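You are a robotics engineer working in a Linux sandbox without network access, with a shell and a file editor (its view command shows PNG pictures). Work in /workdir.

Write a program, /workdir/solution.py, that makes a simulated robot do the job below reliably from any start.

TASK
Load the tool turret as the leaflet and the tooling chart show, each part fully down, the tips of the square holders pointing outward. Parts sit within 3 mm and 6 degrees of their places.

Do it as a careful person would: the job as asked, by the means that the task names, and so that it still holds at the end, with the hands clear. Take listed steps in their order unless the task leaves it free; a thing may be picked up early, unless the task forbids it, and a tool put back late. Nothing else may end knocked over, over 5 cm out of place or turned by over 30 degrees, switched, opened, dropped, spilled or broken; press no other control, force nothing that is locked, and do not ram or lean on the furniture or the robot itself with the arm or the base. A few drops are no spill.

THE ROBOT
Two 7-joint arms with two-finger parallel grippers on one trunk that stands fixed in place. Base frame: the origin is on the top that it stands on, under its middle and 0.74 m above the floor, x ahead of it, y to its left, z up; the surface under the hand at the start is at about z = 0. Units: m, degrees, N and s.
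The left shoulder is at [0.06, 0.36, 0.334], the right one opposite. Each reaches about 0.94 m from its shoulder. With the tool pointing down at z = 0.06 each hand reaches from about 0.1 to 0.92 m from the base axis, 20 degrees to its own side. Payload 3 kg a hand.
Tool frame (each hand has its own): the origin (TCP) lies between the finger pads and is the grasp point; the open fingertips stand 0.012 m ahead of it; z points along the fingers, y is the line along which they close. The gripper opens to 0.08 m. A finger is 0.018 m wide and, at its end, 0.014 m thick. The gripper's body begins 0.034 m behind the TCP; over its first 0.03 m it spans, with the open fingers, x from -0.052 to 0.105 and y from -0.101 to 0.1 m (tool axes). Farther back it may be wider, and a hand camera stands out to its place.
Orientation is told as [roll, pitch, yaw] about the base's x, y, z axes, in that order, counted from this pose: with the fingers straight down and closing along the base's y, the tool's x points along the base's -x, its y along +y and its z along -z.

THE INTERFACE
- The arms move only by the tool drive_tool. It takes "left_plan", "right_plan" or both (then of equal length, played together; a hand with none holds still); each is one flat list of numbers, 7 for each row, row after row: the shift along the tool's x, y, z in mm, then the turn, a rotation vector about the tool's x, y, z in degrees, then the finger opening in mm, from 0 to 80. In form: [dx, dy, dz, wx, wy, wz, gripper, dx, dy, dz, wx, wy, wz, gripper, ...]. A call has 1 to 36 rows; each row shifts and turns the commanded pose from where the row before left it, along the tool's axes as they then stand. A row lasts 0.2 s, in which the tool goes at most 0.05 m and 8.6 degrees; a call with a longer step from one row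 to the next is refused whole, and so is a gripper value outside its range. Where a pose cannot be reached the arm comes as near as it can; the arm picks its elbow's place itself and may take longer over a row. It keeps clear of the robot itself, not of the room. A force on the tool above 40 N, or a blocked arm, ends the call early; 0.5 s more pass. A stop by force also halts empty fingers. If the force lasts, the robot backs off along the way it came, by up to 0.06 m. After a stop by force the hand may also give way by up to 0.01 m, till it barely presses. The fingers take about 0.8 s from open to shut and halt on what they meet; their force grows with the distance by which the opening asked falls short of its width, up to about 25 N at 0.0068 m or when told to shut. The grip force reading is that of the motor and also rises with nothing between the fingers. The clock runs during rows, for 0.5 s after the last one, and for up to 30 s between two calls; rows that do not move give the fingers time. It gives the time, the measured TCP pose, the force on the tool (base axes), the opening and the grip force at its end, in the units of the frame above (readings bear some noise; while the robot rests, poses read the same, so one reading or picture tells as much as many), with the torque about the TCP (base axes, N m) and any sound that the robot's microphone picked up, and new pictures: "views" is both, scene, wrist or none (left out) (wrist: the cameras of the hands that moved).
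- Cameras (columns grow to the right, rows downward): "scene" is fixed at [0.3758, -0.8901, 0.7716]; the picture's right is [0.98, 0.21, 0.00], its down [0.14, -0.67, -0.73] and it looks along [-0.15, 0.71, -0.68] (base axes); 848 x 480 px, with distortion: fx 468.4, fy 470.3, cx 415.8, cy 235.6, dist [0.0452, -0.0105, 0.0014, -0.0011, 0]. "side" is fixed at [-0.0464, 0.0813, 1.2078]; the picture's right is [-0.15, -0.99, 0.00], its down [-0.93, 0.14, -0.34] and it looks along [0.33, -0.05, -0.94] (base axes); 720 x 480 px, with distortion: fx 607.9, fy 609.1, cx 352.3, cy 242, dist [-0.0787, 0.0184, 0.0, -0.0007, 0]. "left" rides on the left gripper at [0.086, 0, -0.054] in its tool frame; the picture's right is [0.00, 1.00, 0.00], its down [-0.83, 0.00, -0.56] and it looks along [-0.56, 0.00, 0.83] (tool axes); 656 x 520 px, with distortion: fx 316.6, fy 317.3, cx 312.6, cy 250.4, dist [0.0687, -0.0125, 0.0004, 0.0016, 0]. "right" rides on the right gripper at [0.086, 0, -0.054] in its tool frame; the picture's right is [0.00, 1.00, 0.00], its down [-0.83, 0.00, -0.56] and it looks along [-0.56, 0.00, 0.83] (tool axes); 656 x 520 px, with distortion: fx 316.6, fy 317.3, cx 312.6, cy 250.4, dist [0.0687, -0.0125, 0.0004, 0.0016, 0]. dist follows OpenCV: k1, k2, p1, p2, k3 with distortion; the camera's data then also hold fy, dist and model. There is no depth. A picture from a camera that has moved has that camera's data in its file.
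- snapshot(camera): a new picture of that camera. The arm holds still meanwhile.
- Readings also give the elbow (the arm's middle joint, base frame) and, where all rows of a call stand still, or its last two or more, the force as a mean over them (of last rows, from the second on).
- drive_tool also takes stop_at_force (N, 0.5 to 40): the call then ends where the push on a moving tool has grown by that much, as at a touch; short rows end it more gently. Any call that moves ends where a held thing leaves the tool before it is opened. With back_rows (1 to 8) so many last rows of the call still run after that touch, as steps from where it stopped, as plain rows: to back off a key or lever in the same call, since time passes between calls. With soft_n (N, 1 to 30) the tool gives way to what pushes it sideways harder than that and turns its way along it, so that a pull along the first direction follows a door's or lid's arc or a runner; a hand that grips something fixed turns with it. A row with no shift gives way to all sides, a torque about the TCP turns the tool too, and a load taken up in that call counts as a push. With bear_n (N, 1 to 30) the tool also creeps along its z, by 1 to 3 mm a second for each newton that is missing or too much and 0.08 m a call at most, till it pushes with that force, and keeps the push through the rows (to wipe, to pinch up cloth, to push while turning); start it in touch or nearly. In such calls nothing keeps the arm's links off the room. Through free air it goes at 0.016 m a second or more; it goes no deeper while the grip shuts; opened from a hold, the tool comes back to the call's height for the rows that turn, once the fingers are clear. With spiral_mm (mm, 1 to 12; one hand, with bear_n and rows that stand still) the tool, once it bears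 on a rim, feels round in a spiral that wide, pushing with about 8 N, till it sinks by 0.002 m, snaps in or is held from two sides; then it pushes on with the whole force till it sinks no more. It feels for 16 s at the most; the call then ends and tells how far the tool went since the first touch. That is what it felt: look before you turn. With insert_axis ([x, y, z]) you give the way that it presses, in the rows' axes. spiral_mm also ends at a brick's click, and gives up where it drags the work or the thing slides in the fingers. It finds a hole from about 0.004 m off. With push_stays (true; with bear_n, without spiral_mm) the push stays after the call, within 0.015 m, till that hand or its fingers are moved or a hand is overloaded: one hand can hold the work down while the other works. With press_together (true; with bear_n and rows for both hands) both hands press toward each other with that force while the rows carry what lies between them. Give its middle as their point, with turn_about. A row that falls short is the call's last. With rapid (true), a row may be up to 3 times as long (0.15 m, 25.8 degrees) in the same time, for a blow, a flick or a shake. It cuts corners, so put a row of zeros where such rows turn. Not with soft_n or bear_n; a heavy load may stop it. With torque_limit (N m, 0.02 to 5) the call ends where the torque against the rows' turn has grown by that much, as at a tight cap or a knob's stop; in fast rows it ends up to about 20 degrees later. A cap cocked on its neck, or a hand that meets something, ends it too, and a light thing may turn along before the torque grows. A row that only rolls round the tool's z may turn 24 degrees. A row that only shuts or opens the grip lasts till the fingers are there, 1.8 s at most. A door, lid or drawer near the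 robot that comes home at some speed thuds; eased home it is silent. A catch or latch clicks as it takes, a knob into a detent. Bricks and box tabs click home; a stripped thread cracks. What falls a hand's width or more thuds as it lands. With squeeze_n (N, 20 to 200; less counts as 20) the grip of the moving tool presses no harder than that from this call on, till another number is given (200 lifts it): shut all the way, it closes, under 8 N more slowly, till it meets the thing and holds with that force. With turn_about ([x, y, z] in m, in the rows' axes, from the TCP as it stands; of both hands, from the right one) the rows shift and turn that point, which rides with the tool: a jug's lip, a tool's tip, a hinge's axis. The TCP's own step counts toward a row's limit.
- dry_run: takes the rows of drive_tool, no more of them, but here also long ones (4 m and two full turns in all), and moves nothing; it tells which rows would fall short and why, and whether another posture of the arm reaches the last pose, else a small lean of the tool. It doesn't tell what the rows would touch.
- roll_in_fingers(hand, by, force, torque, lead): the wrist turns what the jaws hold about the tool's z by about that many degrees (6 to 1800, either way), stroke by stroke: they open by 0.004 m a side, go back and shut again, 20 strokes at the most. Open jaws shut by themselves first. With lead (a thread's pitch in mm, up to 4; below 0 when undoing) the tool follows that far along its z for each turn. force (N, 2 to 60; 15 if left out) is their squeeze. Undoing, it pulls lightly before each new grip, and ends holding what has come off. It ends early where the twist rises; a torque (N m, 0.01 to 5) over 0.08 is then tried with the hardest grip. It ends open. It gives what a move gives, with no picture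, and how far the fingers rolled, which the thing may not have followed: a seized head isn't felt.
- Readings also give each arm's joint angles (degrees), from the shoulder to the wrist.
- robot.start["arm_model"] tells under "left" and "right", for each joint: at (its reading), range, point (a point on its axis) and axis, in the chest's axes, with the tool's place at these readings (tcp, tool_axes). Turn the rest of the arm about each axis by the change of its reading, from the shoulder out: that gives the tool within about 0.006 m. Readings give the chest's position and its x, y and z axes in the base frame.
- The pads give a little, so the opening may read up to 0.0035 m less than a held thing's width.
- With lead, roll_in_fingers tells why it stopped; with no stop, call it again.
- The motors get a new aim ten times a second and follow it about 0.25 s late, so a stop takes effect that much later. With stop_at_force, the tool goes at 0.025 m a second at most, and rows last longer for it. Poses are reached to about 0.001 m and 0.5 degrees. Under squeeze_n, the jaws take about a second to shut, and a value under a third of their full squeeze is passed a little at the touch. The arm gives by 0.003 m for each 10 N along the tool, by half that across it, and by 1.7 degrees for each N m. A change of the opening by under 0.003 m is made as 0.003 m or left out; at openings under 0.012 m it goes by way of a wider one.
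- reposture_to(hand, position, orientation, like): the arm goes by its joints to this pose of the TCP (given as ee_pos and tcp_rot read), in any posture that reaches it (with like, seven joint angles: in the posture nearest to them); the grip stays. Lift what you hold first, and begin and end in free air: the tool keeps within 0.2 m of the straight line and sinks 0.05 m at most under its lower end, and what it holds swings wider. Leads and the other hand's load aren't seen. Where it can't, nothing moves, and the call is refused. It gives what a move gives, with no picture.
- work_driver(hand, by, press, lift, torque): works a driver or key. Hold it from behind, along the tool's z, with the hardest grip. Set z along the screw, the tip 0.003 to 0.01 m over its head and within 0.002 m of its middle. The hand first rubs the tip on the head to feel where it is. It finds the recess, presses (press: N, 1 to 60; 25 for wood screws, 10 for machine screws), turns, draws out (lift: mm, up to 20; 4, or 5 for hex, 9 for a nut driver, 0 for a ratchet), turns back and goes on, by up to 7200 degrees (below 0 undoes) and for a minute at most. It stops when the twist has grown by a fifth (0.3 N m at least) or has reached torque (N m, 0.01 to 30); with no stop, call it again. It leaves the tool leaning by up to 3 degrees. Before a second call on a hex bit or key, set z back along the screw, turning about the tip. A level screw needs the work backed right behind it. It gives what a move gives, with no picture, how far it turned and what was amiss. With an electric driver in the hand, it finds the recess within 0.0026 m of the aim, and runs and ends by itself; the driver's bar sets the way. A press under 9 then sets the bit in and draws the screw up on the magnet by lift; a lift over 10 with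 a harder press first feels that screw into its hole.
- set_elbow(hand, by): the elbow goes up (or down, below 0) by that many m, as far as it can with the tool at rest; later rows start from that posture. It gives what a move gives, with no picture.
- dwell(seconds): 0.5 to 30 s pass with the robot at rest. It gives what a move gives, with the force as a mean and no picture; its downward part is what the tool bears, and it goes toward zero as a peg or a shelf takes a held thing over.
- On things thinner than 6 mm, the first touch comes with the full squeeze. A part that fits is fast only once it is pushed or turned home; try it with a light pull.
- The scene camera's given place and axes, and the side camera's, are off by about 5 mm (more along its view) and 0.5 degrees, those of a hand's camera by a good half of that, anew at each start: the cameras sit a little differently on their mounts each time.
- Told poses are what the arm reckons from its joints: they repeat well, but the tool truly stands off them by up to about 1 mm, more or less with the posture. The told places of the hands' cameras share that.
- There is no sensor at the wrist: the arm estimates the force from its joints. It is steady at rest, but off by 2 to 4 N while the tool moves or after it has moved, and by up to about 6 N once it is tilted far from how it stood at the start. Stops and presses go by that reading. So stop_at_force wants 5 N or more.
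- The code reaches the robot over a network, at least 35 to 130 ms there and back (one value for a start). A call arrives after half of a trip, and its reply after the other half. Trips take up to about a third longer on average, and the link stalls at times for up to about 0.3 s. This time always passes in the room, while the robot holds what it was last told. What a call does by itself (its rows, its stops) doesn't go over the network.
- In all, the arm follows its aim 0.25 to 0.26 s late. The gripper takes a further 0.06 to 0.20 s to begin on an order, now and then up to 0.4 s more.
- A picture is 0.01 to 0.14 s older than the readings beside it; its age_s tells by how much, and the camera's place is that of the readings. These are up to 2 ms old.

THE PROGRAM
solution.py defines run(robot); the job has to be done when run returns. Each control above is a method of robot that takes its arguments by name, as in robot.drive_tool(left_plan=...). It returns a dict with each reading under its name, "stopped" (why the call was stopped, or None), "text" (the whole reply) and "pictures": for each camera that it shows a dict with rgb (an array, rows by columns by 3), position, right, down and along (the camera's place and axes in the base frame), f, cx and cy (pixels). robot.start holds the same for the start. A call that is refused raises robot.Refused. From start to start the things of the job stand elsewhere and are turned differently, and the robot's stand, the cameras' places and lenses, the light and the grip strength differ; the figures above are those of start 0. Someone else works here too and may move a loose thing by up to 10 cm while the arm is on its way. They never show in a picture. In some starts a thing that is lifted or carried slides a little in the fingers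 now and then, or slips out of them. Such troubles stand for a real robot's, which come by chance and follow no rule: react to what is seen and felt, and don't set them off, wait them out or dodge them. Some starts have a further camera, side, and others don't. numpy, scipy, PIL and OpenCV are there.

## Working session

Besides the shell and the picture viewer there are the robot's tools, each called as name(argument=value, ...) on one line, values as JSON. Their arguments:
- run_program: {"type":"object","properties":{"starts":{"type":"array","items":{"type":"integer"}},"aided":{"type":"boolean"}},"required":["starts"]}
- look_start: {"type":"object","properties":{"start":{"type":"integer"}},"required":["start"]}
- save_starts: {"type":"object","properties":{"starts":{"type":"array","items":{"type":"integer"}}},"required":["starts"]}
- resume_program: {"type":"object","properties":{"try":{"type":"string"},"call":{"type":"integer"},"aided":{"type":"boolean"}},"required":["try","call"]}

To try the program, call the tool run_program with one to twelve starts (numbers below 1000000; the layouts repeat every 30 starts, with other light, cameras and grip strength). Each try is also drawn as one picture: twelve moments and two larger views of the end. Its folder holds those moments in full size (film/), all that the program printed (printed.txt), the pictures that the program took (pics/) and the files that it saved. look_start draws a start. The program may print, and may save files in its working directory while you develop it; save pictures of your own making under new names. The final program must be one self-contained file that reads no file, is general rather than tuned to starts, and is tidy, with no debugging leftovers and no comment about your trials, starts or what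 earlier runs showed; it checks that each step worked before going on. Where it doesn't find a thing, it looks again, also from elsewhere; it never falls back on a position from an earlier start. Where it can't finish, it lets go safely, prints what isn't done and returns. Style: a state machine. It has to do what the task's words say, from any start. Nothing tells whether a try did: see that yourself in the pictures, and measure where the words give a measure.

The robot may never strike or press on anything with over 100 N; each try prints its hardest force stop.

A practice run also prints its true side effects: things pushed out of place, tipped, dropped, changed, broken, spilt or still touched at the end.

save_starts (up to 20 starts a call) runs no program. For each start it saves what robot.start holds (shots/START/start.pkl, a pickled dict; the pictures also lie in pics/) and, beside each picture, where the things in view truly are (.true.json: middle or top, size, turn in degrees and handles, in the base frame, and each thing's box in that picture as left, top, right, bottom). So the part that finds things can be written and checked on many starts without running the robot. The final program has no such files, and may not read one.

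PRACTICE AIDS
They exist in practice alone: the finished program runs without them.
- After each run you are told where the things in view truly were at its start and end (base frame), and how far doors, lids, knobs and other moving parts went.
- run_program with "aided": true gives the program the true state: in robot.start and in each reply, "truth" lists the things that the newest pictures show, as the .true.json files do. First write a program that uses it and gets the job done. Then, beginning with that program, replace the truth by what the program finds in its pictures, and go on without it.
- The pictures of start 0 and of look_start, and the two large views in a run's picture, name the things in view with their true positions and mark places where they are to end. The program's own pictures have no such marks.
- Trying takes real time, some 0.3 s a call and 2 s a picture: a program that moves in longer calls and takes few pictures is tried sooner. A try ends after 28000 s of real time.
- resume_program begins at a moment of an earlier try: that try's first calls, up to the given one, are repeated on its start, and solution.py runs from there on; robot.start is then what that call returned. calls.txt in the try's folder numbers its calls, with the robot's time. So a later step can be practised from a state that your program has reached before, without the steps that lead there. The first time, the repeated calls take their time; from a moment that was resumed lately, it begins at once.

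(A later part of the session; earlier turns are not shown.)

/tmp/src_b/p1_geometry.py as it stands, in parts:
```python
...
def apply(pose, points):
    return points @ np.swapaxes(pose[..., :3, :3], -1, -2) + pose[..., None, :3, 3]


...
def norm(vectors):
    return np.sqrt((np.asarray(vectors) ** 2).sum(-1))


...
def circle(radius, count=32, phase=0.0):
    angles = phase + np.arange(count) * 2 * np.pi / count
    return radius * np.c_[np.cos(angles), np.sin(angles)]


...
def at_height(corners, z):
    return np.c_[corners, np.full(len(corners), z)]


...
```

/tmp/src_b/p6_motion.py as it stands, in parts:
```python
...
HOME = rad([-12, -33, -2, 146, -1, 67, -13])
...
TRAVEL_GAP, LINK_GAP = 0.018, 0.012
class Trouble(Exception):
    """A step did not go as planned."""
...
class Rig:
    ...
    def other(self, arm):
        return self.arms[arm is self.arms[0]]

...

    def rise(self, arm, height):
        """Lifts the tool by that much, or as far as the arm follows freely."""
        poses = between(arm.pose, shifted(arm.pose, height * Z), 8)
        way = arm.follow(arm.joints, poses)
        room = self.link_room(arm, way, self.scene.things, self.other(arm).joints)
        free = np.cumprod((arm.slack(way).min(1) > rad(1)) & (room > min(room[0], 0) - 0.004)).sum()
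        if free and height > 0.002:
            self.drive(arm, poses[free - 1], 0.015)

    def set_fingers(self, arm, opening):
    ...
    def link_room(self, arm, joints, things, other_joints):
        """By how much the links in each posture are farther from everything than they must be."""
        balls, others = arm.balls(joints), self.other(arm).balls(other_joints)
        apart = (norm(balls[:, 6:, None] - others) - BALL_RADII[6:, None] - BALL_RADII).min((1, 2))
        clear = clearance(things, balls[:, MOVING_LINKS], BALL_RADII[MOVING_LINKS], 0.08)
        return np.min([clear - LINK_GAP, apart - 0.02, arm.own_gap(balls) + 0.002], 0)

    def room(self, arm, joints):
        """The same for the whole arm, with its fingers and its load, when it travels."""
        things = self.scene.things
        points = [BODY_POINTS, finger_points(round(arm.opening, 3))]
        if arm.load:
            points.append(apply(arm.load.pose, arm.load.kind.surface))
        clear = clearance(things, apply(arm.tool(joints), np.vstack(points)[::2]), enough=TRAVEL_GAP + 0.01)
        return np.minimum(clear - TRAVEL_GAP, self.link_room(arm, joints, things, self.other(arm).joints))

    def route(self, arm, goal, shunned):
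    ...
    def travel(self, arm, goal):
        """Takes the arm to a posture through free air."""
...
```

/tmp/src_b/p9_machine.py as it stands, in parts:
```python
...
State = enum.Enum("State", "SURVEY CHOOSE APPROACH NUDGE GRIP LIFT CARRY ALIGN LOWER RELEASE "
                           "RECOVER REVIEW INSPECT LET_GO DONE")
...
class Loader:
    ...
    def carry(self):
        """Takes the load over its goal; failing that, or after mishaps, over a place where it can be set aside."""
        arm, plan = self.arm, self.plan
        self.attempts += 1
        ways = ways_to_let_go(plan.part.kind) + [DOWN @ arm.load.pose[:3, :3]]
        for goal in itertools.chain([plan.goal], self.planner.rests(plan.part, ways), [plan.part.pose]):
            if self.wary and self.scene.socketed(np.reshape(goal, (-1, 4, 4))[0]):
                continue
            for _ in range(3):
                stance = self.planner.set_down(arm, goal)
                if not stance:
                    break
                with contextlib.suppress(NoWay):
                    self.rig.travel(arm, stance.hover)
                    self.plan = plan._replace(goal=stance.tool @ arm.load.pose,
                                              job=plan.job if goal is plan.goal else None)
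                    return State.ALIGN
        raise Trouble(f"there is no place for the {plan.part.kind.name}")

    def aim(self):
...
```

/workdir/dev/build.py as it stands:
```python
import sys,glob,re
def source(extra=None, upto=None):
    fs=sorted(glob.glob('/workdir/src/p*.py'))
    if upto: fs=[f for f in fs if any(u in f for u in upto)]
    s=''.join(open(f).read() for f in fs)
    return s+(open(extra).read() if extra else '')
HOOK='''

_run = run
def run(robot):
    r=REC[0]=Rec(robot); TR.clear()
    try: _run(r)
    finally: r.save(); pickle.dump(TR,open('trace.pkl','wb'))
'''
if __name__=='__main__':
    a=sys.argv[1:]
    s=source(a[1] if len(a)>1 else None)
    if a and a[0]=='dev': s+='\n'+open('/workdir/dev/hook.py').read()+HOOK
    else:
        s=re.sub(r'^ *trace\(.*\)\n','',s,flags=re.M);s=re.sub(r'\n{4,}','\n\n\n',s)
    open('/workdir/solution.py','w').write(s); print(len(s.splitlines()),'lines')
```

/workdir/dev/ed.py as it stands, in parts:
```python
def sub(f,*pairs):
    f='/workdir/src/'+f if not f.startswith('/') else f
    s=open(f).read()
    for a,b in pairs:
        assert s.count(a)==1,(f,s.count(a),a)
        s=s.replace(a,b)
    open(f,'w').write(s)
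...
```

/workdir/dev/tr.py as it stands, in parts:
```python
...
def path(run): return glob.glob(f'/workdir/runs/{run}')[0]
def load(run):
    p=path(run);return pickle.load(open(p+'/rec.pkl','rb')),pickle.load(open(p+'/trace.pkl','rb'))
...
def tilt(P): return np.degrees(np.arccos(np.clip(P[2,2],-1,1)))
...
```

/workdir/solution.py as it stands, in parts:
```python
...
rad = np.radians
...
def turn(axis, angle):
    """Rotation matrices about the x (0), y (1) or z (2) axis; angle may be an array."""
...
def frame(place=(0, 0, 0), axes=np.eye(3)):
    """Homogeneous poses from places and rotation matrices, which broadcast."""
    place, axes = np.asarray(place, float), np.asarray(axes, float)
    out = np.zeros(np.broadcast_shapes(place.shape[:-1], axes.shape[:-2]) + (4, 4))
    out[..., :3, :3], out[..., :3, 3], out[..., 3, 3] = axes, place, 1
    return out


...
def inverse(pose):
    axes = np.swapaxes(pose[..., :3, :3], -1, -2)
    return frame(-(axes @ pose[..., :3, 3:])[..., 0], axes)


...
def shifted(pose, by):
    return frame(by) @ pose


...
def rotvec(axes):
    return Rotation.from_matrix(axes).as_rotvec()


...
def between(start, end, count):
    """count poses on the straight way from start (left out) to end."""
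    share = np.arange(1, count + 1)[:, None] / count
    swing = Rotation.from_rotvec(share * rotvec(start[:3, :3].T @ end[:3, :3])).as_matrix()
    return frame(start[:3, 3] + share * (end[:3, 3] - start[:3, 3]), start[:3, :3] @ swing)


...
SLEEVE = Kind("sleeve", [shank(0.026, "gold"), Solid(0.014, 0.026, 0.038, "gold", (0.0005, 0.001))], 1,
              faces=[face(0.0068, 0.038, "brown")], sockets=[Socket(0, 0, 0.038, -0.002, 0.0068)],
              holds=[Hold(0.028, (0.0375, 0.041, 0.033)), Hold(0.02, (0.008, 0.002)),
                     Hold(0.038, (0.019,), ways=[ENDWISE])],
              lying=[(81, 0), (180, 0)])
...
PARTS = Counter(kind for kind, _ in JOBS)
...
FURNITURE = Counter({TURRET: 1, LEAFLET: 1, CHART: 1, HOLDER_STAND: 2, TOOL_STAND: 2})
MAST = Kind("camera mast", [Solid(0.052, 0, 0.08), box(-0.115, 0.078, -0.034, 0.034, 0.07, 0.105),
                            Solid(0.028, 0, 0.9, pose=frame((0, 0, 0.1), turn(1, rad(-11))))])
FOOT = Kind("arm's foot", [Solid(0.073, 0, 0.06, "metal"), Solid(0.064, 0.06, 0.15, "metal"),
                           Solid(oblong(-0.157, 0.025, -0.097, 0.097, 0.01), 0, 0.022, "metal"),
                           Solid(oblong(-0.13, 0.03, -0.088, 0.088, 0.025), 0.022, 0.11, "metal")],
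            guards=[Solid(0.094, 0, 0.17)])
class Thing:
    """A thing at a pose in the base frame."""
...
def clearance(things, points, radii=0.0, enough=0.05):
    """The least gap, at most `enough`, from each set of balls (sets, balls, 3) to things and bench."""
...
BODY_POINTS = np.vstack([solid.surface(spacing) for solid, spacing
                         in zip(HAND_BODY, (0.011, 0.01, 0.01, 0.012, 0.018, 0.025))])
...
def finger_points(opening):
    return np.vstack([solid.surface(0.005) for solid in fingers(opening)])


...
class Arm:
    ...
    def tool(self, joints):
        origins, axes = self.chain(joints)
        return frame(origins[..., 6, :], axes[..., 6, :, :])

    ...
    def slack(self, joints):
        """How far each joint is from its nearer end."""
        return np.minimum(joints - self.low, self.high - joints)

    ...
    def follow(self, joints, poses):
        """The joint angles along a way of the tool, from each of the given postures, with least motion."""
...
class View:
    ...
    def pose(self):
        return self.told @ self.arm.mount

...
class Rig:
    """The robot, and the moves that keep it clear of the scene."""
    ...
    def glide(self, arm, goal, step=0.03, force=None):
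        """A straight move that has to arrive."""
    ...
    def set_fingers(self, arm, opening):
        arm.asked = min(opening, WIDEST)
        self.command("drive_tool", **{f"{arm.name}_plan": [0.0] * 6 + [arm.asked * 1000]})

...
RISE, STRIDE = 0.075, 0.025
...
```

resume_program(try="runs/033_start244", call=337)

```text
start 244: the program ran to its end; ended at 618 s after 7 calls; force stops 0; side effects: turret sleeve is still touched; picture: runs/035_start244/film.png
truly, at the start (base frame, m): round tool holder middle [0.194, 0.14, 0.034], turned -76.0 degrees; round tool holder middle [0.556, 0.282, 0.034], turned -115.0 degrees; round tool holder middle [0.12, -0.217, 0.034], turned 74.0 degrees; round tool holder middle [0.205, -0.066, 0.034], turned -19.0 degrees; square tool holder middle [0.242, 0.47, 0.033], turned -67.0 degrees; square tool holder middle [0.13, -0.072, 0.033], turned 173.0 degrees; blanking stopper middle [0.438, 0.391, 0.022], turned 75.0 degrees; blanking stopper middle [0.288, -0.492, 0.022], turned 87.0 degrees; reducing sleeve middle [0.213, 0.382, 0.02], turned -18.0 degrees; reducing sleeve middle [0.388, -0.483, 0.019], turned 135.0 degrees; twist drill middle [0.307, 0.391, 0.062], turned -90.0 degrees; reamer middle [0.326, -0.398, 0.049], turned -89.0 degrees; boring bar middle [0.362, 0.39, 0.05], turned -90.0 degrees; stock stop middle [0.237, -0.129, 0.034], turned -174.0 degrees; leaflet middle [0.625, 0.003, 0.133], turned -91.0 degrees; tool stand middle [0.307, 0.391, 0.016], turned -90.0 degrees
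truly, at the end (base frame, m): round tool holder middle [0.426, 0.0, 0.058], turned -164.0 degrees; round tool holder middle [0.401, -0.06, 0.058], turned -128.0 degrees; round tool holder middle [0.279, -0.061, 0.058], turned 71.0 degrees; round tool holder middle [0.34, 0.086, 0.058], turned 72.0 degrees; square tool holder middle [0.241, 0.0, 0.057], turned -180.0 degrees; square tool holder middle [0.409, 0.069, 0.057], turned 46.0 degrees; blanking stopper middle [0.34, -0.085, 0.058], turned -59.0 degrees; blanking stopper middle [0.279, 0.061, 0.058], turned -108.0 degrees; reducing sleeve middle [0.213, 0.382, 0.02], turned -18.0 degrees; reducing sleeve middle [0.279, -0.06, 0.085], turned 167.0 degrees; reamer middle [0.326, -0.398, 0.049], turned -89.0 degrees; boring bar middle [0.362, 0.39, 0.05], turned -90.0 degrees; stock stop middle [0.237, -0.129, 0.034], turned -174.0 degrees; tool stand middle [0.307, 0.391, 0.016], turned -90.0 degrees; holder stand middle [0.295, 0.275, 0.019], turned -90.0 degrees
 allow a turn about the tool's z of", 'left_ee_pos', 'left_elbow', 'left_finger_force', 'left_force', 'left_joint angles', 'left_mean force', 'left_tcp_rot', 'left_width', 'left_wrist_torque', 'pictures', 'right_ee_pos', 'right_elbow', 'right_finger_force', 'right_force', 'right_joint angles', 'right_mean force', 'right_tcp_rot', 'right_width', 'right_wrist_torque', 'stopped', 'text']
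[ -42.    14.4   12.7  164.9 -160.3   -7.9  -15.4] [[ 0.83   0.556 -0.048  0.21 ]
 [ 0.545 -0.826 -0.142  0.382]
 [-0.118  0.092 -0.989  0.045]
 [ 0.     0.     0.     1.   ]]
own 0.04312995593955476 [122.   84.6 151.3   9.1   3.7  25.1 134.4]
[[ -40.91    11.963   12.168  165.37  -160.317   -9.857  -14.842]
 [ -40.075    9.497   11.745  165.831 -160.457  -11.847  -14.14 ]
 [ -39.261    7.054   11.39   166.218 -160.782  -13.876  -13.208]
 [ -38.6      4.639   11.203  166.538 -161.219  -15.935  -12.151]
 [ -38.141    2.251   11.192  166.801 -161.67   -18.02   -11.107]
 [ -37.855   -0.112   11.303  167.014 -162.069  -20.132  -10.163]
 [ -37.681   -2.445   11.47   167.178 -162.401  -22.269   -9.343]
 [ -37.574   -4.745   11.65   167.289 -162.672  -24.427   -8.634]]
[0.041 0.04  0.039 0.039 0.039 0.039 0.039 0.039]
left hand would fall short: row 1, 2, 3, 4, 5, 6 (row 1: the arm would meet the robot's body; short by 0.012 m and 0.0 degrees; another posture of the arm reaches the last pose)
clock: 618.1
left_ee_pos: [0.2097, 0.3822, 0.0455]
left_tcp_rot: [5.3, -6.7, -146.7]
left_force: [0.9, -0.9, 2.9]
left_wrist_torque: [0.29, -0.12, 0.15]
left_width: 0.0274
left_finger_force: 20.8
left_joint angles: [-42.0, 14.4, 12.7, 164.9, -160.3, -7.9, -15.4]
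left_elbow: [0.1891, 0.4511, 0.6199]
left hand out of reach, approached as far as the arm can: row 1 (row 1: the arm would meet the robot's body; short by 0.012 m and 0.0 degrees)
right_ee_pos: [0.227, -0.7162, 0.4221]
right_tcp_rot: [0.0, -0.2, -52.0]
right_force: [1.0, 0.8, -0.7]
right_wrist_torque: [-0.1, 0.08, -0.09]
right_width: 0.0403
right_finger_force: 0.0
right_joint angles: [-64.3, -30.2, -0.5, 135.2, -0.2, 74.8, -12.7]
right_elbow: [0.0211, -0.2808, 0.649]
left joints allow a turn about the tool's z of: [30.0, -20.0]
chest position: [-0.0, 0.0002, 0.3339]
chest axes: [[1.0, 0.0, 0.0], [0.0, 1.0, 0.0], [0.0, 0.0, 1.0]]
head pan, tilt: [-7.4, 65.3]
(0.01, 0, 0) every row is in reach
(0, 0.01, 0) every row is in reach
(0.01, 0, 0.02) every row is in reach
(0.03, 0, 0.075) every row is in reach
(0, 0, 0.01) every row is in reach
```

```bash
cd /workdir; python - <<'E'
import sys;sys.path.insert(0,'dev')
from build import source
s=source()+'''

def trace(*a): pass
def run(robot):
    np.set_printoptions(precision=3,suppress=True,linewidth=200)
    rig=Rig(robot);arm=rig.arms[0];arm.asked=0.044
    print(np.degrees(arm.joints),arm.pose[:3,3])
    def rows(goals,count):
        way=[arm.pose]
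        for g in goals: way+=list(between(way[-1],g,count))
        way=np.array(way)
        steps = inverse(way[:-1]) @ way[1:]
        return np.c_[steps[:, :3, 3] * 1000, np.degrees(rotvec(steps[:, :3, :3])), np.full(len(steps), arm.asked * 1000)].ravel().tolist()
    top=arm.pose;low=shifted(top,-0.075*Z)
    for c in (1,6,16):
        r=robot.dry_run(left_plan=rows([low,top],c));print(c,r['text'][:400])
    print(sorted(r))
    rig.glide(arm,low,0.005,force=7);print(np.degrees(arm.joints),arm.pose[:3,3])
    for c in (1,6,16,36):
        r=robot.dry_run(left_plan=rows([top],c));print('open',c,r['text'][:200])
    rig.set_fingers(arm,0)
    for c in (1,6,16,36):
        r=robot.dry_run(left_plan=rows([top],c));print('shut',c,r['text'][:200])
    for d in ((0.005,0),(0.01,0),(0.02,0),(0,0.01),(0,-0.01),(0,0.02),(0,-0.02)):
        r=robot.dry_run(left_plan=rows([shifted(top,np.r_[d,0])],6));print(d,r['text'][:100])
    for ax in range(3):
      for a in (-8,8):
        r=robot.dry_run(left_plan=rows([frame(top[:3,3],turn(ax,rad(a))@top[:3,:3])],6));print(ax,a,r['text'][:100])
'''
open('solution.py','w').write(s)
E
```

```text
(no output)
```

resume_program(try="runs/033_start244", call=334)

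```text
start 244: the program ran to its end; ended at 618 s after 26 calls; force stops 0; side effects: turret sleeve is still touched; picture: runs/036_start244/film.png
truly, at the start (base frame, m): round tool holder middle [0.194, 0.14, 0.034], turned -76.0 degrees; round tool holder middle [0.556, 0.282, 0.034], turned -115.0 degrees; round tool holder middle [0.12, -0.217, 0.034], turned 74.0 degrees; round tool holder middle [0.205, -0.066, 0.034], turned -19.0 degrees; square tool holder middle [0.242, 0.47, 0.033], turned -67.0 degrees; square tool holder middle [0.13, -0.072, 0.033], turned 173.0 degrees; blanking stopper middle [0.438, 0.391, 0.022], turned 75.0 degrees; blanking stopper middle [0.288, -0.492, 0.022], turned 87.0 degrees; reducing sleeve middle [0.213, 0.382, 0.02], turned -18.0 degrees; reducing sleeve middle [0.388, -0.483, 0.019], turned 135.0 degrees; twist drill middle [0.307, 0.391, 0.062], turned -90.0 degrees; reamer middle [0.326, -0.398, 0.049], turned -89.0 degrees; boring bar middle [0.362, 0.39, 0.05], turned -90.0 degrees; stock stop middle [0.237, -0.129, 0.034], turned -174.0 degrees; leaflet middle [0.625, 0.003, 0.133], turned -91.0 degrees; tool stand middle [0.307, 0.391, 0.016], turned -90.0 degrees
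truly, at the end (base frame, m): round tool holder middle [0.426, 0.0, 0.058], turned -164.0 degrees; round tool holder middle [0.401, -0.06, 0.058], turned -128.0 degrees; round tool holder middle [0.279, -0.061, 0.058], turned 71.0 degrees; round tool holder middle [0.34, 0.086, 0.058], turned 72.0 degrees; square tool holder middle [0.241, 0.0, 0.057], turned -180.0 degrees; square tool holder middle [0.409, 0.069, 0.057], turned 46.0 degrees; blanking stopper middle [0.34, -0.085, 0.058], turned -59.0 degrees; blanking stopper middle [0.279, 0.061, 0.058], turned -108.0 degrees; reducing sleeve middle [0.213, 0.383, 0.02], turned -17.0 degrees; reducing sleeve middle [0.279, -0.06, 0.085], turned 167.0 degrees; reamer middle [0.326, -0.398, 0.049], turned -89.0 degrees; boring bar middle [0.362, 0.39, 0.05], turned -90.0 degrees; stock stop middle [0.237, -0.129, 0.034], turned -174.0 degrees; tool stand middle [0.307, 0.391, 0.016], turned -90.0 degrees; holder stand middle [0.295, 0.275, 0.019], turned -90.0 degrees
[ -39.5   -5.    13.2  167.2 -162.4  -24.8   -9.4] [0.21  0.383 0.122]
1 every row is in reach
6 every row is in reach
16 every row is in reach
['every row is in reach', 'pictures', 'stopped', 'text']
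[ -42.    14.2   12.4  164.7 -160.7   -8.3  -15.4] [0.21  0.385 0.047]
open 1 every row is in reach
open 6 every row is in reach
open 16 every row is in reach
open 36 every row is in reach
shut 1 every row is in reach
shut 6 every row is in reach
shut 16 every row is in reach
shut 36 every row is in reach
(0.005, 0) every row is in reach
(0.01, 0) every row is in reach
(0.02, 0) every row is in reach
(0, 0.01) every row is in reach
(0, -0.01) left hand would fall short: row 3, 4, 5, 6 (row 3: the arm would meet the robot's body; short by 0.0
(0, 0.02) every row is in reach
(0, -0.02) left hand would fall short: row 2, 3, 4, 5, 6 (row 2: the arm would meet the robot's body; short by 
0 -8 every row is in reach
0 8 left hand would fall short: row 4, 5, 6 (row 4: joint 5 at its end (1 is at the shoulder); short by 
1 -8 left hand would fall short: row 1, 2, 3, 4 (row 1: the arm would meet the robot's body; short by 0.0
1 8 every row is in reach
2 -8 every row is in reach
2 8 every row is in reach
```

```bash
cd /workdir; cat runs/036_start244/printed.txt
```

```text
[ -39.5   -5.    13.2  167.2 -162.4  -24.8   -9.4] [0.21  0.383 0.122]
1 every row is in reach
6 every row is in reach
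16 every row is in reach
['every row is in reach', 'pictures', 'stopped', 'text']
[ -42.    14.2   12.4  164.7 -160.7   -8.3  -15.4] [0.21  0.385 0.047]
open 1 every row is in reach
open 6 every row is in reach
open 16 every row is in reach
open 36 every row is in reach
shut 1 every row is in reach
shut 6 every row is in reach
shut 16 every row is in reach
shut 36 every row is in reach
(0.005, 0) every row is in reach
(0.01, 0) every row is in reach
(0.02, 0) every row is in reach
(0, 0.01) every row is in reach
(0, -0.01) left hand would fall short: row 3, 4, 5, 6 (row 3: the arm would meet the robot's body; short by 0.0
(0, 0.02) every row is in reach
(0, -0.02) left hand would fall short: row 2, 3, 4, 5, 6 (row 2: the arm would meet the robot's body; short by 
0 -8 every row is in reach
0 8 left hand would fall short: row 4, 5, 6 (row 4: joint 5 at its end (1 is at the shoulder); short by 
1 -8 left hand would fall short: row 1, 2, 3, 4 (row 1: the arm would meet the robot's body; short by 0.0
1 8 every row is in reach
2 -8 every row is in reach
2 8 every row is in reach
```

```bash
cd /workdir/dev; export OMP_NUM_THREADS=1; ls ../runs | cut -c1-3 | uniq -c | tail -14 | tr '\n' ' '; cat dr2.py; python - <<'E'
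import glob,pickle,os,numpy as np,tr
for p in sorted(glob.glob('/workdir/runs/0[23]*')):
    if not os.path.exists(p+'/trace.pkl') or int(p.split('/')[-1][:3])<22: continue
    T=pickle.load(open(p+'/trace.pkl','rb'))
    out=[];plan=None
    for t in T:
        if t[2]=='plan': plan=t[3]
        if t[2]=='grip' and plan:
            if plan['job'] is None: out.append('%s%s'%(plan['part'][0][:3]+plan['part'][0][-2:],'' if tr.tilt(plan['part'][1])<20 else '*'))
            else: out.append('.')
    st=int(p.split('start')[-1])
    print(p.split('/')[-1],st%30,len(out),' '.join(out))
E
```

```text
      8 023       8 024       6 025      10 026      10 027       1 028       1 029       1 030      10 031      10 032      10 033       1 034       1 035       1 036 import sys,glob,os,pickle,numpy as np
import tr as TRM
np.set_printoptions(precision=3,suppress=True,linewidth=200)
for p in sorted(glob.glob('/workdir/runs/*')):
    if not os.path.exists(p+'/trace.pkl'): continue
    try: L,T=TRM.load(os.path.basename(p))
    except Exception: continue
    plans=[(t[0],t[3]) for t in T if t[2]=='plan' and t[3]]
    for i,l in enumerate(L):
        r=l[2]
        if isinstance(r,dict) and r.get('stopped') and 'left the tool' in r['stopped']:
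            pl=[x for k,x in plans if k<i][-1]; arm=pl['arm'];name=TRM.TN.get(pl['part'][0],pl['part'][0])
            j=i-1
            while not isinstance(L[j][2],dict) or L[j][0]=='snapshot': j-=1
            a,b=np.array(L[j][2][arm+'_ee_pos']),np.array(r[arm+'_ee_pos'])
            known=[]
            for k in range(i):
                if isinstance(L[k][2],dict):
                    for t in L[k][2].get('truth') or []:
                        if t['name']==name: known.append(t['centre'])
            end=None
            for k in range(i+1,min(i+80,len(L))):
                if isinstance(L[k][2],dict) and L[k][0]=='snapshot':
                    for t in L[k][2].get('truth') or []:
                        if t['name']==name and end is None and np.linalg.norm(np.array(known)-t['centre'],axis=1).min()>0.004: end=t
            print(os.path.basename(p),i,l[0][:5],name[:12],'from',a,'at',b,'dt %.1f'%(r['clock']-L[j][2]['clock']),'end',end and (np.array(end['centre']),end['tilt']),end and 'dist %.2f'%np.linalg.norm((end['centre']-b)[:2]))
022_start123 3 17 . . stoop* . reder* . . . . . . . . . . . .
022_start124 4 14 . . . . . . . . . . . . . .
022_start128 8 14 . . . . . . . . . . . . . .
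022_start142 22 5 . . . . .
022_start143 23 17 . . . reder* . reder* . . . . . rouer* . sleve . . .
022_start146 26 16 sleve . . . . . . . rouer* . . . . . . .
023_start127 7 12 . . . . . . . . rouer* . . .
023_start133 13 15 rouer . . . . . . . . . . . . . .
023_start135 15 14 . . . . . . . . . . . . . .
023_start142 22 16 . . . . . . . rouer* . . . . . . . .
023_start143 23 15 . . . reder* . . . . . . . . . . .
023_start145 25 15 . . . reder* . . . . . . . . . . .
023_start147 27 17 . . squer* . squer* squer* . . . . . . . . . . .
023_start148 28 16 . . . . . . . . . . . . . . . .
024_start127 7 19 sleve . . . . reder* . . . . . . . . . . . . .
024_start130 10 14 . . . . . . . . . . . . . .
024_start131 11 15 stoop . . . . . . . . . . . . . .
024_start132 12 14 . . . . . . . . . . . . . .
024_start134 14 15 . . . . . . . . . . . . . . .
024_start136 16 14 . . . . . . . . . . . . . .
024_start139 19 15 . . . squer* . . . . . . . . . . .
024_start140 20 15 . . . . . . . . . sleve . . . . .
025_start126 6 28 . . . . . reder* . squer* squer* . . . . . . rouer* . rouer* . . . sleve* . . . . . .
025_start129 9 28 . . . . . . . squer* . . . . . . . . . . . sleve* . . . . . . . .
025_start137 17 32 . . . . . . squer* squer* . rouer . . . . . . . . rouer* rouer* . . . . . . . . . . . .
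025_start138 18 29 . . . . . . . . . . . . . . rouer* rouer* . . . . sleve* . . . . . . . .
025_start141 21 34 reder . . . squer* . . . . . . . . . . . rouer* . rouer* . rouer* . . . . . . . . . . . . .
025_start149 29 33 . . . . . squer* . . . rouer squer* squer* squer* . . . . . . . rouer* . . . sleve* . sleve* . . . . . .
028_start219 9 14 . . . . . . . . . . . . . .
029_start219 9 13 . . . squer* squer* . stoop squer* squer* . . . .
030_start219 9 16 . . . squer* squer* . . . . . . . . . . .
031_start220 10 14 . . . . . . . . . . . . . .
031_start221 11 15 stoop . . . . . . . . . . . . . .
031_start222 12 10 . . . . . . . . rouer* .
031_start223 13 16 rouer . . . . . . . . . . . . . . .
031_start224 14 15 . . . . . . . . . . . . . . .
031_start225 15 16 . . . . . . . . . . . . . . stoop* .
031_start226 16 16 . . . squer* squer* . . . . . . . . . . .
031_start227 17 5 . . . . rouer
031_start228 18 14 . . . . . . . . . . . . . .
031_start229 19 14 . . . . . . . . . . . . . .
034_start244 4 8 stoop sleve . . . . . .
```

```bash
cd /workdir/dev; cat ed.py; grep -n "def circle" -A4 ../src/p1_geometry.py; grep -n "def between" -A8 ../src/p1_geometry.py; grep -n "def shifted" -A6 ../src/p1_geometry.py; python - <<'E'
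from ed import sub
sub('p6_motion.py',
('''    def rise(self, arm, height):
        """Lifts the tool by that much, or as far as the arm follows freely."""
        poses = between(arm.pose, shifted(arm.pose, height * Z), 8)
        way = arm.follow(arm.joints, poses)
        room = self.link_room(arm, way, self.scene.things, self.other(arm).joints)
        free = np.cumprod((arm.slack(way).min(1) > rad(1)) & (room > min(room[0], 0) - 0.004)).sum()
        if free and height > 0.002:
            self.drive(arm, poses[free - 1], 0.015)
''','''    def advance(self, arm, goal, step, **options):
        """A straight move toward the goal, as far as the arm follows freely; tells why it was stopped, if it was."""
        poses = between(arm.pose, goal, 8)
        way = arm.follow(arm.joints, poses)
        room = self.link_room(arm, way, self.scene.things, self.other(arm).joints)
        free = np.cumprod((arm.slack(way).min(1) > rad(1)) & (room > min(room[0], 0) - 0.004)).sum()
        return self.drive(arm, poses[free - 1], step, **options) if free else None

    def rise(self, arm, height):
        """Lifts the tool by that much; at a slant if the arm will not go straight up and is still hemmed in."""
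        top = shifted(arm.pose, height * Z)
        if height < 0.002 or self.advance(arm, top, 0.015):
            return
        slants = list(shifted(top, at_height(np.vstack([circle(0.012, 8), circle(0.03, 8)]), 0)))
        while slants and top[2, 3] - arm.pose[2, 3] > max(height / 2, 0.02) and self.room(arm, arm.joints[None]) < 0:
            gaps = [self.hand_gap(arm, between(arm.pose, goal, 8), 0.004).sum() - 0.1 * norm((goal - top)[:3, 3])
                    for goal in slants]
            self.advance(arm, slants.pop(np.argmax(gaps)), 0.005, stop_at_force=8)
'''),
('''    def room(self, arm, joints):
        """The same for the whole arm, with its fingers and its load, when it travels."""
        things = self.scene.things
        points = [BODY_POINTS, finger_points(round(arm.opening, 3))]
        if arm.load:
            points.append(apply(arm.load.pose, arm.load.kind.surface))
        clear = clearance(things, apply(arm.tool(joints), np.vstack(points)[::2]), enough=TRAVEL_GAP + 0.01)
        return np.minimum(clear - TRAVEL_GAP, self.link_room(arm, joints, things, self.other(arm).joints))
''','''    def hand_gap(self, arm, tools, enough):
        """The gap round the hand, with its fingers and its load, at each tool pose."""
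        points = [BODY_POINTS, finger_points(round(arm.opening, 3))]
        if arm.load:
            points.append(apply(arm.load.pose, arm.load.kind.surface))
        return clearance(self.scene.things, apply(tools, np.vstack(points)[::2]), enough=enough)

    def room(self, arm, joints):
        """By how much the whole arm in each posture is farther from everything than it must be to travel."""
        return np.minimum(self.hand_gap(arm, arm.tool(joints), TRAVEL_GAP + 0.01) - TRAVEL_GAP,
                          self.link_room(arm, joints, self.scene.things, self.other(arm).joints))
'''))
sub('p9_machine.py',
('''                    return State.ALIGN
        raise Trouble(f"there is no place''','''                    return State.ALIGN
        arm.barred.clear()
        raise Trouble(f"there is no place'''))
E
cd /workdir; python - <<'E'
import sys,pickle;sys.path.insert(0,'dev')
from build import source
T=pickle.load(open('runs/034_start244/trace.pkl','rb'))
sc=[t for t in T if t[2]=='snap'][22][4]
things=[(n,P.tolist()) for n,P in sc['things']]
print([n for n,_ in things])
s=source()+'''

def trace(*a): pass
THINGS=%r
def run(robot):
    np.set_printoptions(precision=3,suppress=True,linewidth=200)
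    rig=Rig(robot);arm=rig.arms[0];arm.asked=0
    K={k.name:k for k in [*PARTS,*FURNITURE,MAST,FOOT]}
    rig.scene.things[:]=[Thing(K[n],np.array(P)) for n,P in THINGS if n in K]
    rig.scene.things[:]=[t for t in rig.scene.things if norm(t.middle-(0.213,0.382,0.02))>0.01]
    arm.load=Thing(SLEEVE,inverse(arm.pose)@frame((0.213,0.382,0.001)))
    d=rig.drive
    def drive(arm,goal,*a,**k):
        r=d(arm,goal,*a,**k);print('drive',goal[:3,3],'->',arm.pose[:3,3],r);return r
    rig.drive=drive
    rig.rise(arm,RISE)
    print(rig.room(arm,arm.joints[None]))
    rig.travel(arm,HOME);print(arm.pose[:3,3],arm.opening)
'''%things
open('solution.py','w').write(s)
E
```

```text
def sub(f,*pairs):
    f='/workdir/src/'+f if not f.startswith('/') else f
    s=open(f).read()
    for a,b in pairs:
        assert s.count(a)==1,(f,s.count(a),a)
        s=s.replace(a,b)
    open(f,'w').write(s)
def block(f,start,end,new):
    """replace from the text start up to (not including) the text end"""
    f='/workdir/src/'+f if not f.startswith('/') else f
    s=open(f).read();assert s.count(start)==1,(s.count(start),start)
    a=s.index(start);b=s.index(end,a+len(start)) if end else len(s)
    open(f,'w').write(s[:a]+new+s[b:])
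72:def circle(radius, count=32, phase=0.0):
73-    angles = phase + np.arange(count) * 2 * np.pi / count
74-    return radius * np.c_[np.cos(angles), np.sin(angles)]
75-
76-
65:def between(start, end, count):
66-    """count poses on the straight way from start (left out) to end."""
67-    share = np.arange(1, count + 1)[:, None] / count
68-    swing = Rotation.from_rotvec(share * rotvec(start[:3, :3].T @ end[:3, :3])).as_matrix()
69-    return frame(start[:3, 3] + share * (end[:3, 3] - start[:3, 3]), start[:3, :3] @ swing)
70-
71-
72-def circle(radius, count=32, phase=0.0):
73-    angles = phase + np.arange(count) * 2 * np.pi / count
42:def shifted(pose, by):
43-    return frame(by) @ pose
44-
45-
46-def twist(six):
47-    """The poses given by a shift and a rotation vector."""
48-    six = np.asarray(six, float)
['camera mast', "arm's foot", "arm's foot", 'back wall', 'turret', 'tooling chart', 'leaflet', 'holder stand', 'holder stand', 'tool stand', 'tool stand', 'prop', 'prop', 'twist drill', 'boring bar', 'reamer', 'round holder', 'round holder', 'round holder', 'square holder', 'square holder', 'stock stop', 'red stopper', 'red stopper', 'sleeve']
```

resume_program(try="runs/033_start244", call=337)

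```text
start 244: the program ran to its end; ended at 637 s after 12 calls; force stops 0; side effects: turret sleeve is still touched; picture: runs/037_start244/film.png
truly, at the start (base frame, m): round tool holder middle [0.194, 0.14, 0.034], turned -76.0 degrees; round tool holder middle [0.556, 0.282, 0.034], turned -115.0 degrees; round tool holder middle [0.12, -0.217, 0.034], turned 74.0 degrees; round tool holder middle [0.205, -0.066, 0.034], turned -19.0 degrees; square tool holder middle [0.242, 0.47, 0.033], turned -67.0 degrees; square tool holder middle [0.13, -0.072, 0.033], turned 173.0 degrees; blanking stopper middle [0.438, 0.391, 0.022], turned 75.0 degrees; blanking stopper middle [0.288, -0.492, 0.022], turned 87.0 degrees; reducing sleeve middle [0.213, 0.382, 0.02], turned -18.0 degrees; reducing sleeve middle [0.388, -0.483, 0.019], turned 135.0 degrees; twist drill middle [0.307, 0.391, 0.062], turned -90.0 degrees; reamer middle [0.326, -0.398, 0.049], turned -89.0 degrees; boring bar middle [0.362, 0.39, 0.05], turned -90.0 degrees; stock stop middle [0.237, -0.129, 0.034], turned -174.0 degrees; leaflet middle [0.625, 0.003, 0.133], turned -91.0 degrees; tool stand middle [0.307, 0.391, 0.016], turned -90.0 degrees
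truly, at the end (base frame, m): round tool holder middle [0.426, 0.0, 0.058], turned -164.0 degrees; round tool holder middle [0.401, -0.06, 0.058], turned -128.0 degrees; round tool holder middle [0.279, -0.061, 0.058], turned 71.0 degrees; round tool holder middle [0.34, 0.086, 0.058], turned 72.0 degrees; square tool holder middle [0.241, 0.0, 0.057], turned -180.0 degrees; square tool holder middle [0.409, 0.069, 0.057], turned 46.0 degrees; blanking stopper middle [0.34, -0.085, 0.058], turned -59.0 degrees; blanking stopper middle [0.279, 0.061, 0.058], turned -108.0 degrees; reducing sleeve middle [0.414, 0.452, 0.338], turned 128.0 degrees; reducing sleeve middle [0.279, -0.06, 0.085], turned 167.0 degrees; twist drill middle [0.307, 0.391, 0.062], turned -90.0 degrees; reamer middle [0.326, -0.398, 0.049], turned -89.0 degrees; boring bar middle [0.362, 0.39, 0.05], turned -90.0 degrees; stock stop middle [0.237, -0.129, 0.034], turned -174.0 degrees; tool stand middle [0.307, 0.391, 0.016], turned -90.0 degrees; holder stand middle [0.295, 0.275, 0.019], turned -90.0 degrees
drive [0.21  0.382 0.12 ] -> [0.21  0.382 0.045] None
drive [0.21  0.39  0.092] -> [0.21  0.39  0.092] None
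[-0.012]
[0.42  0.452 0.363] 0.0274
```

```bash
cd /workdir; python dev/build.py dev
```

```text
2270 lines
```

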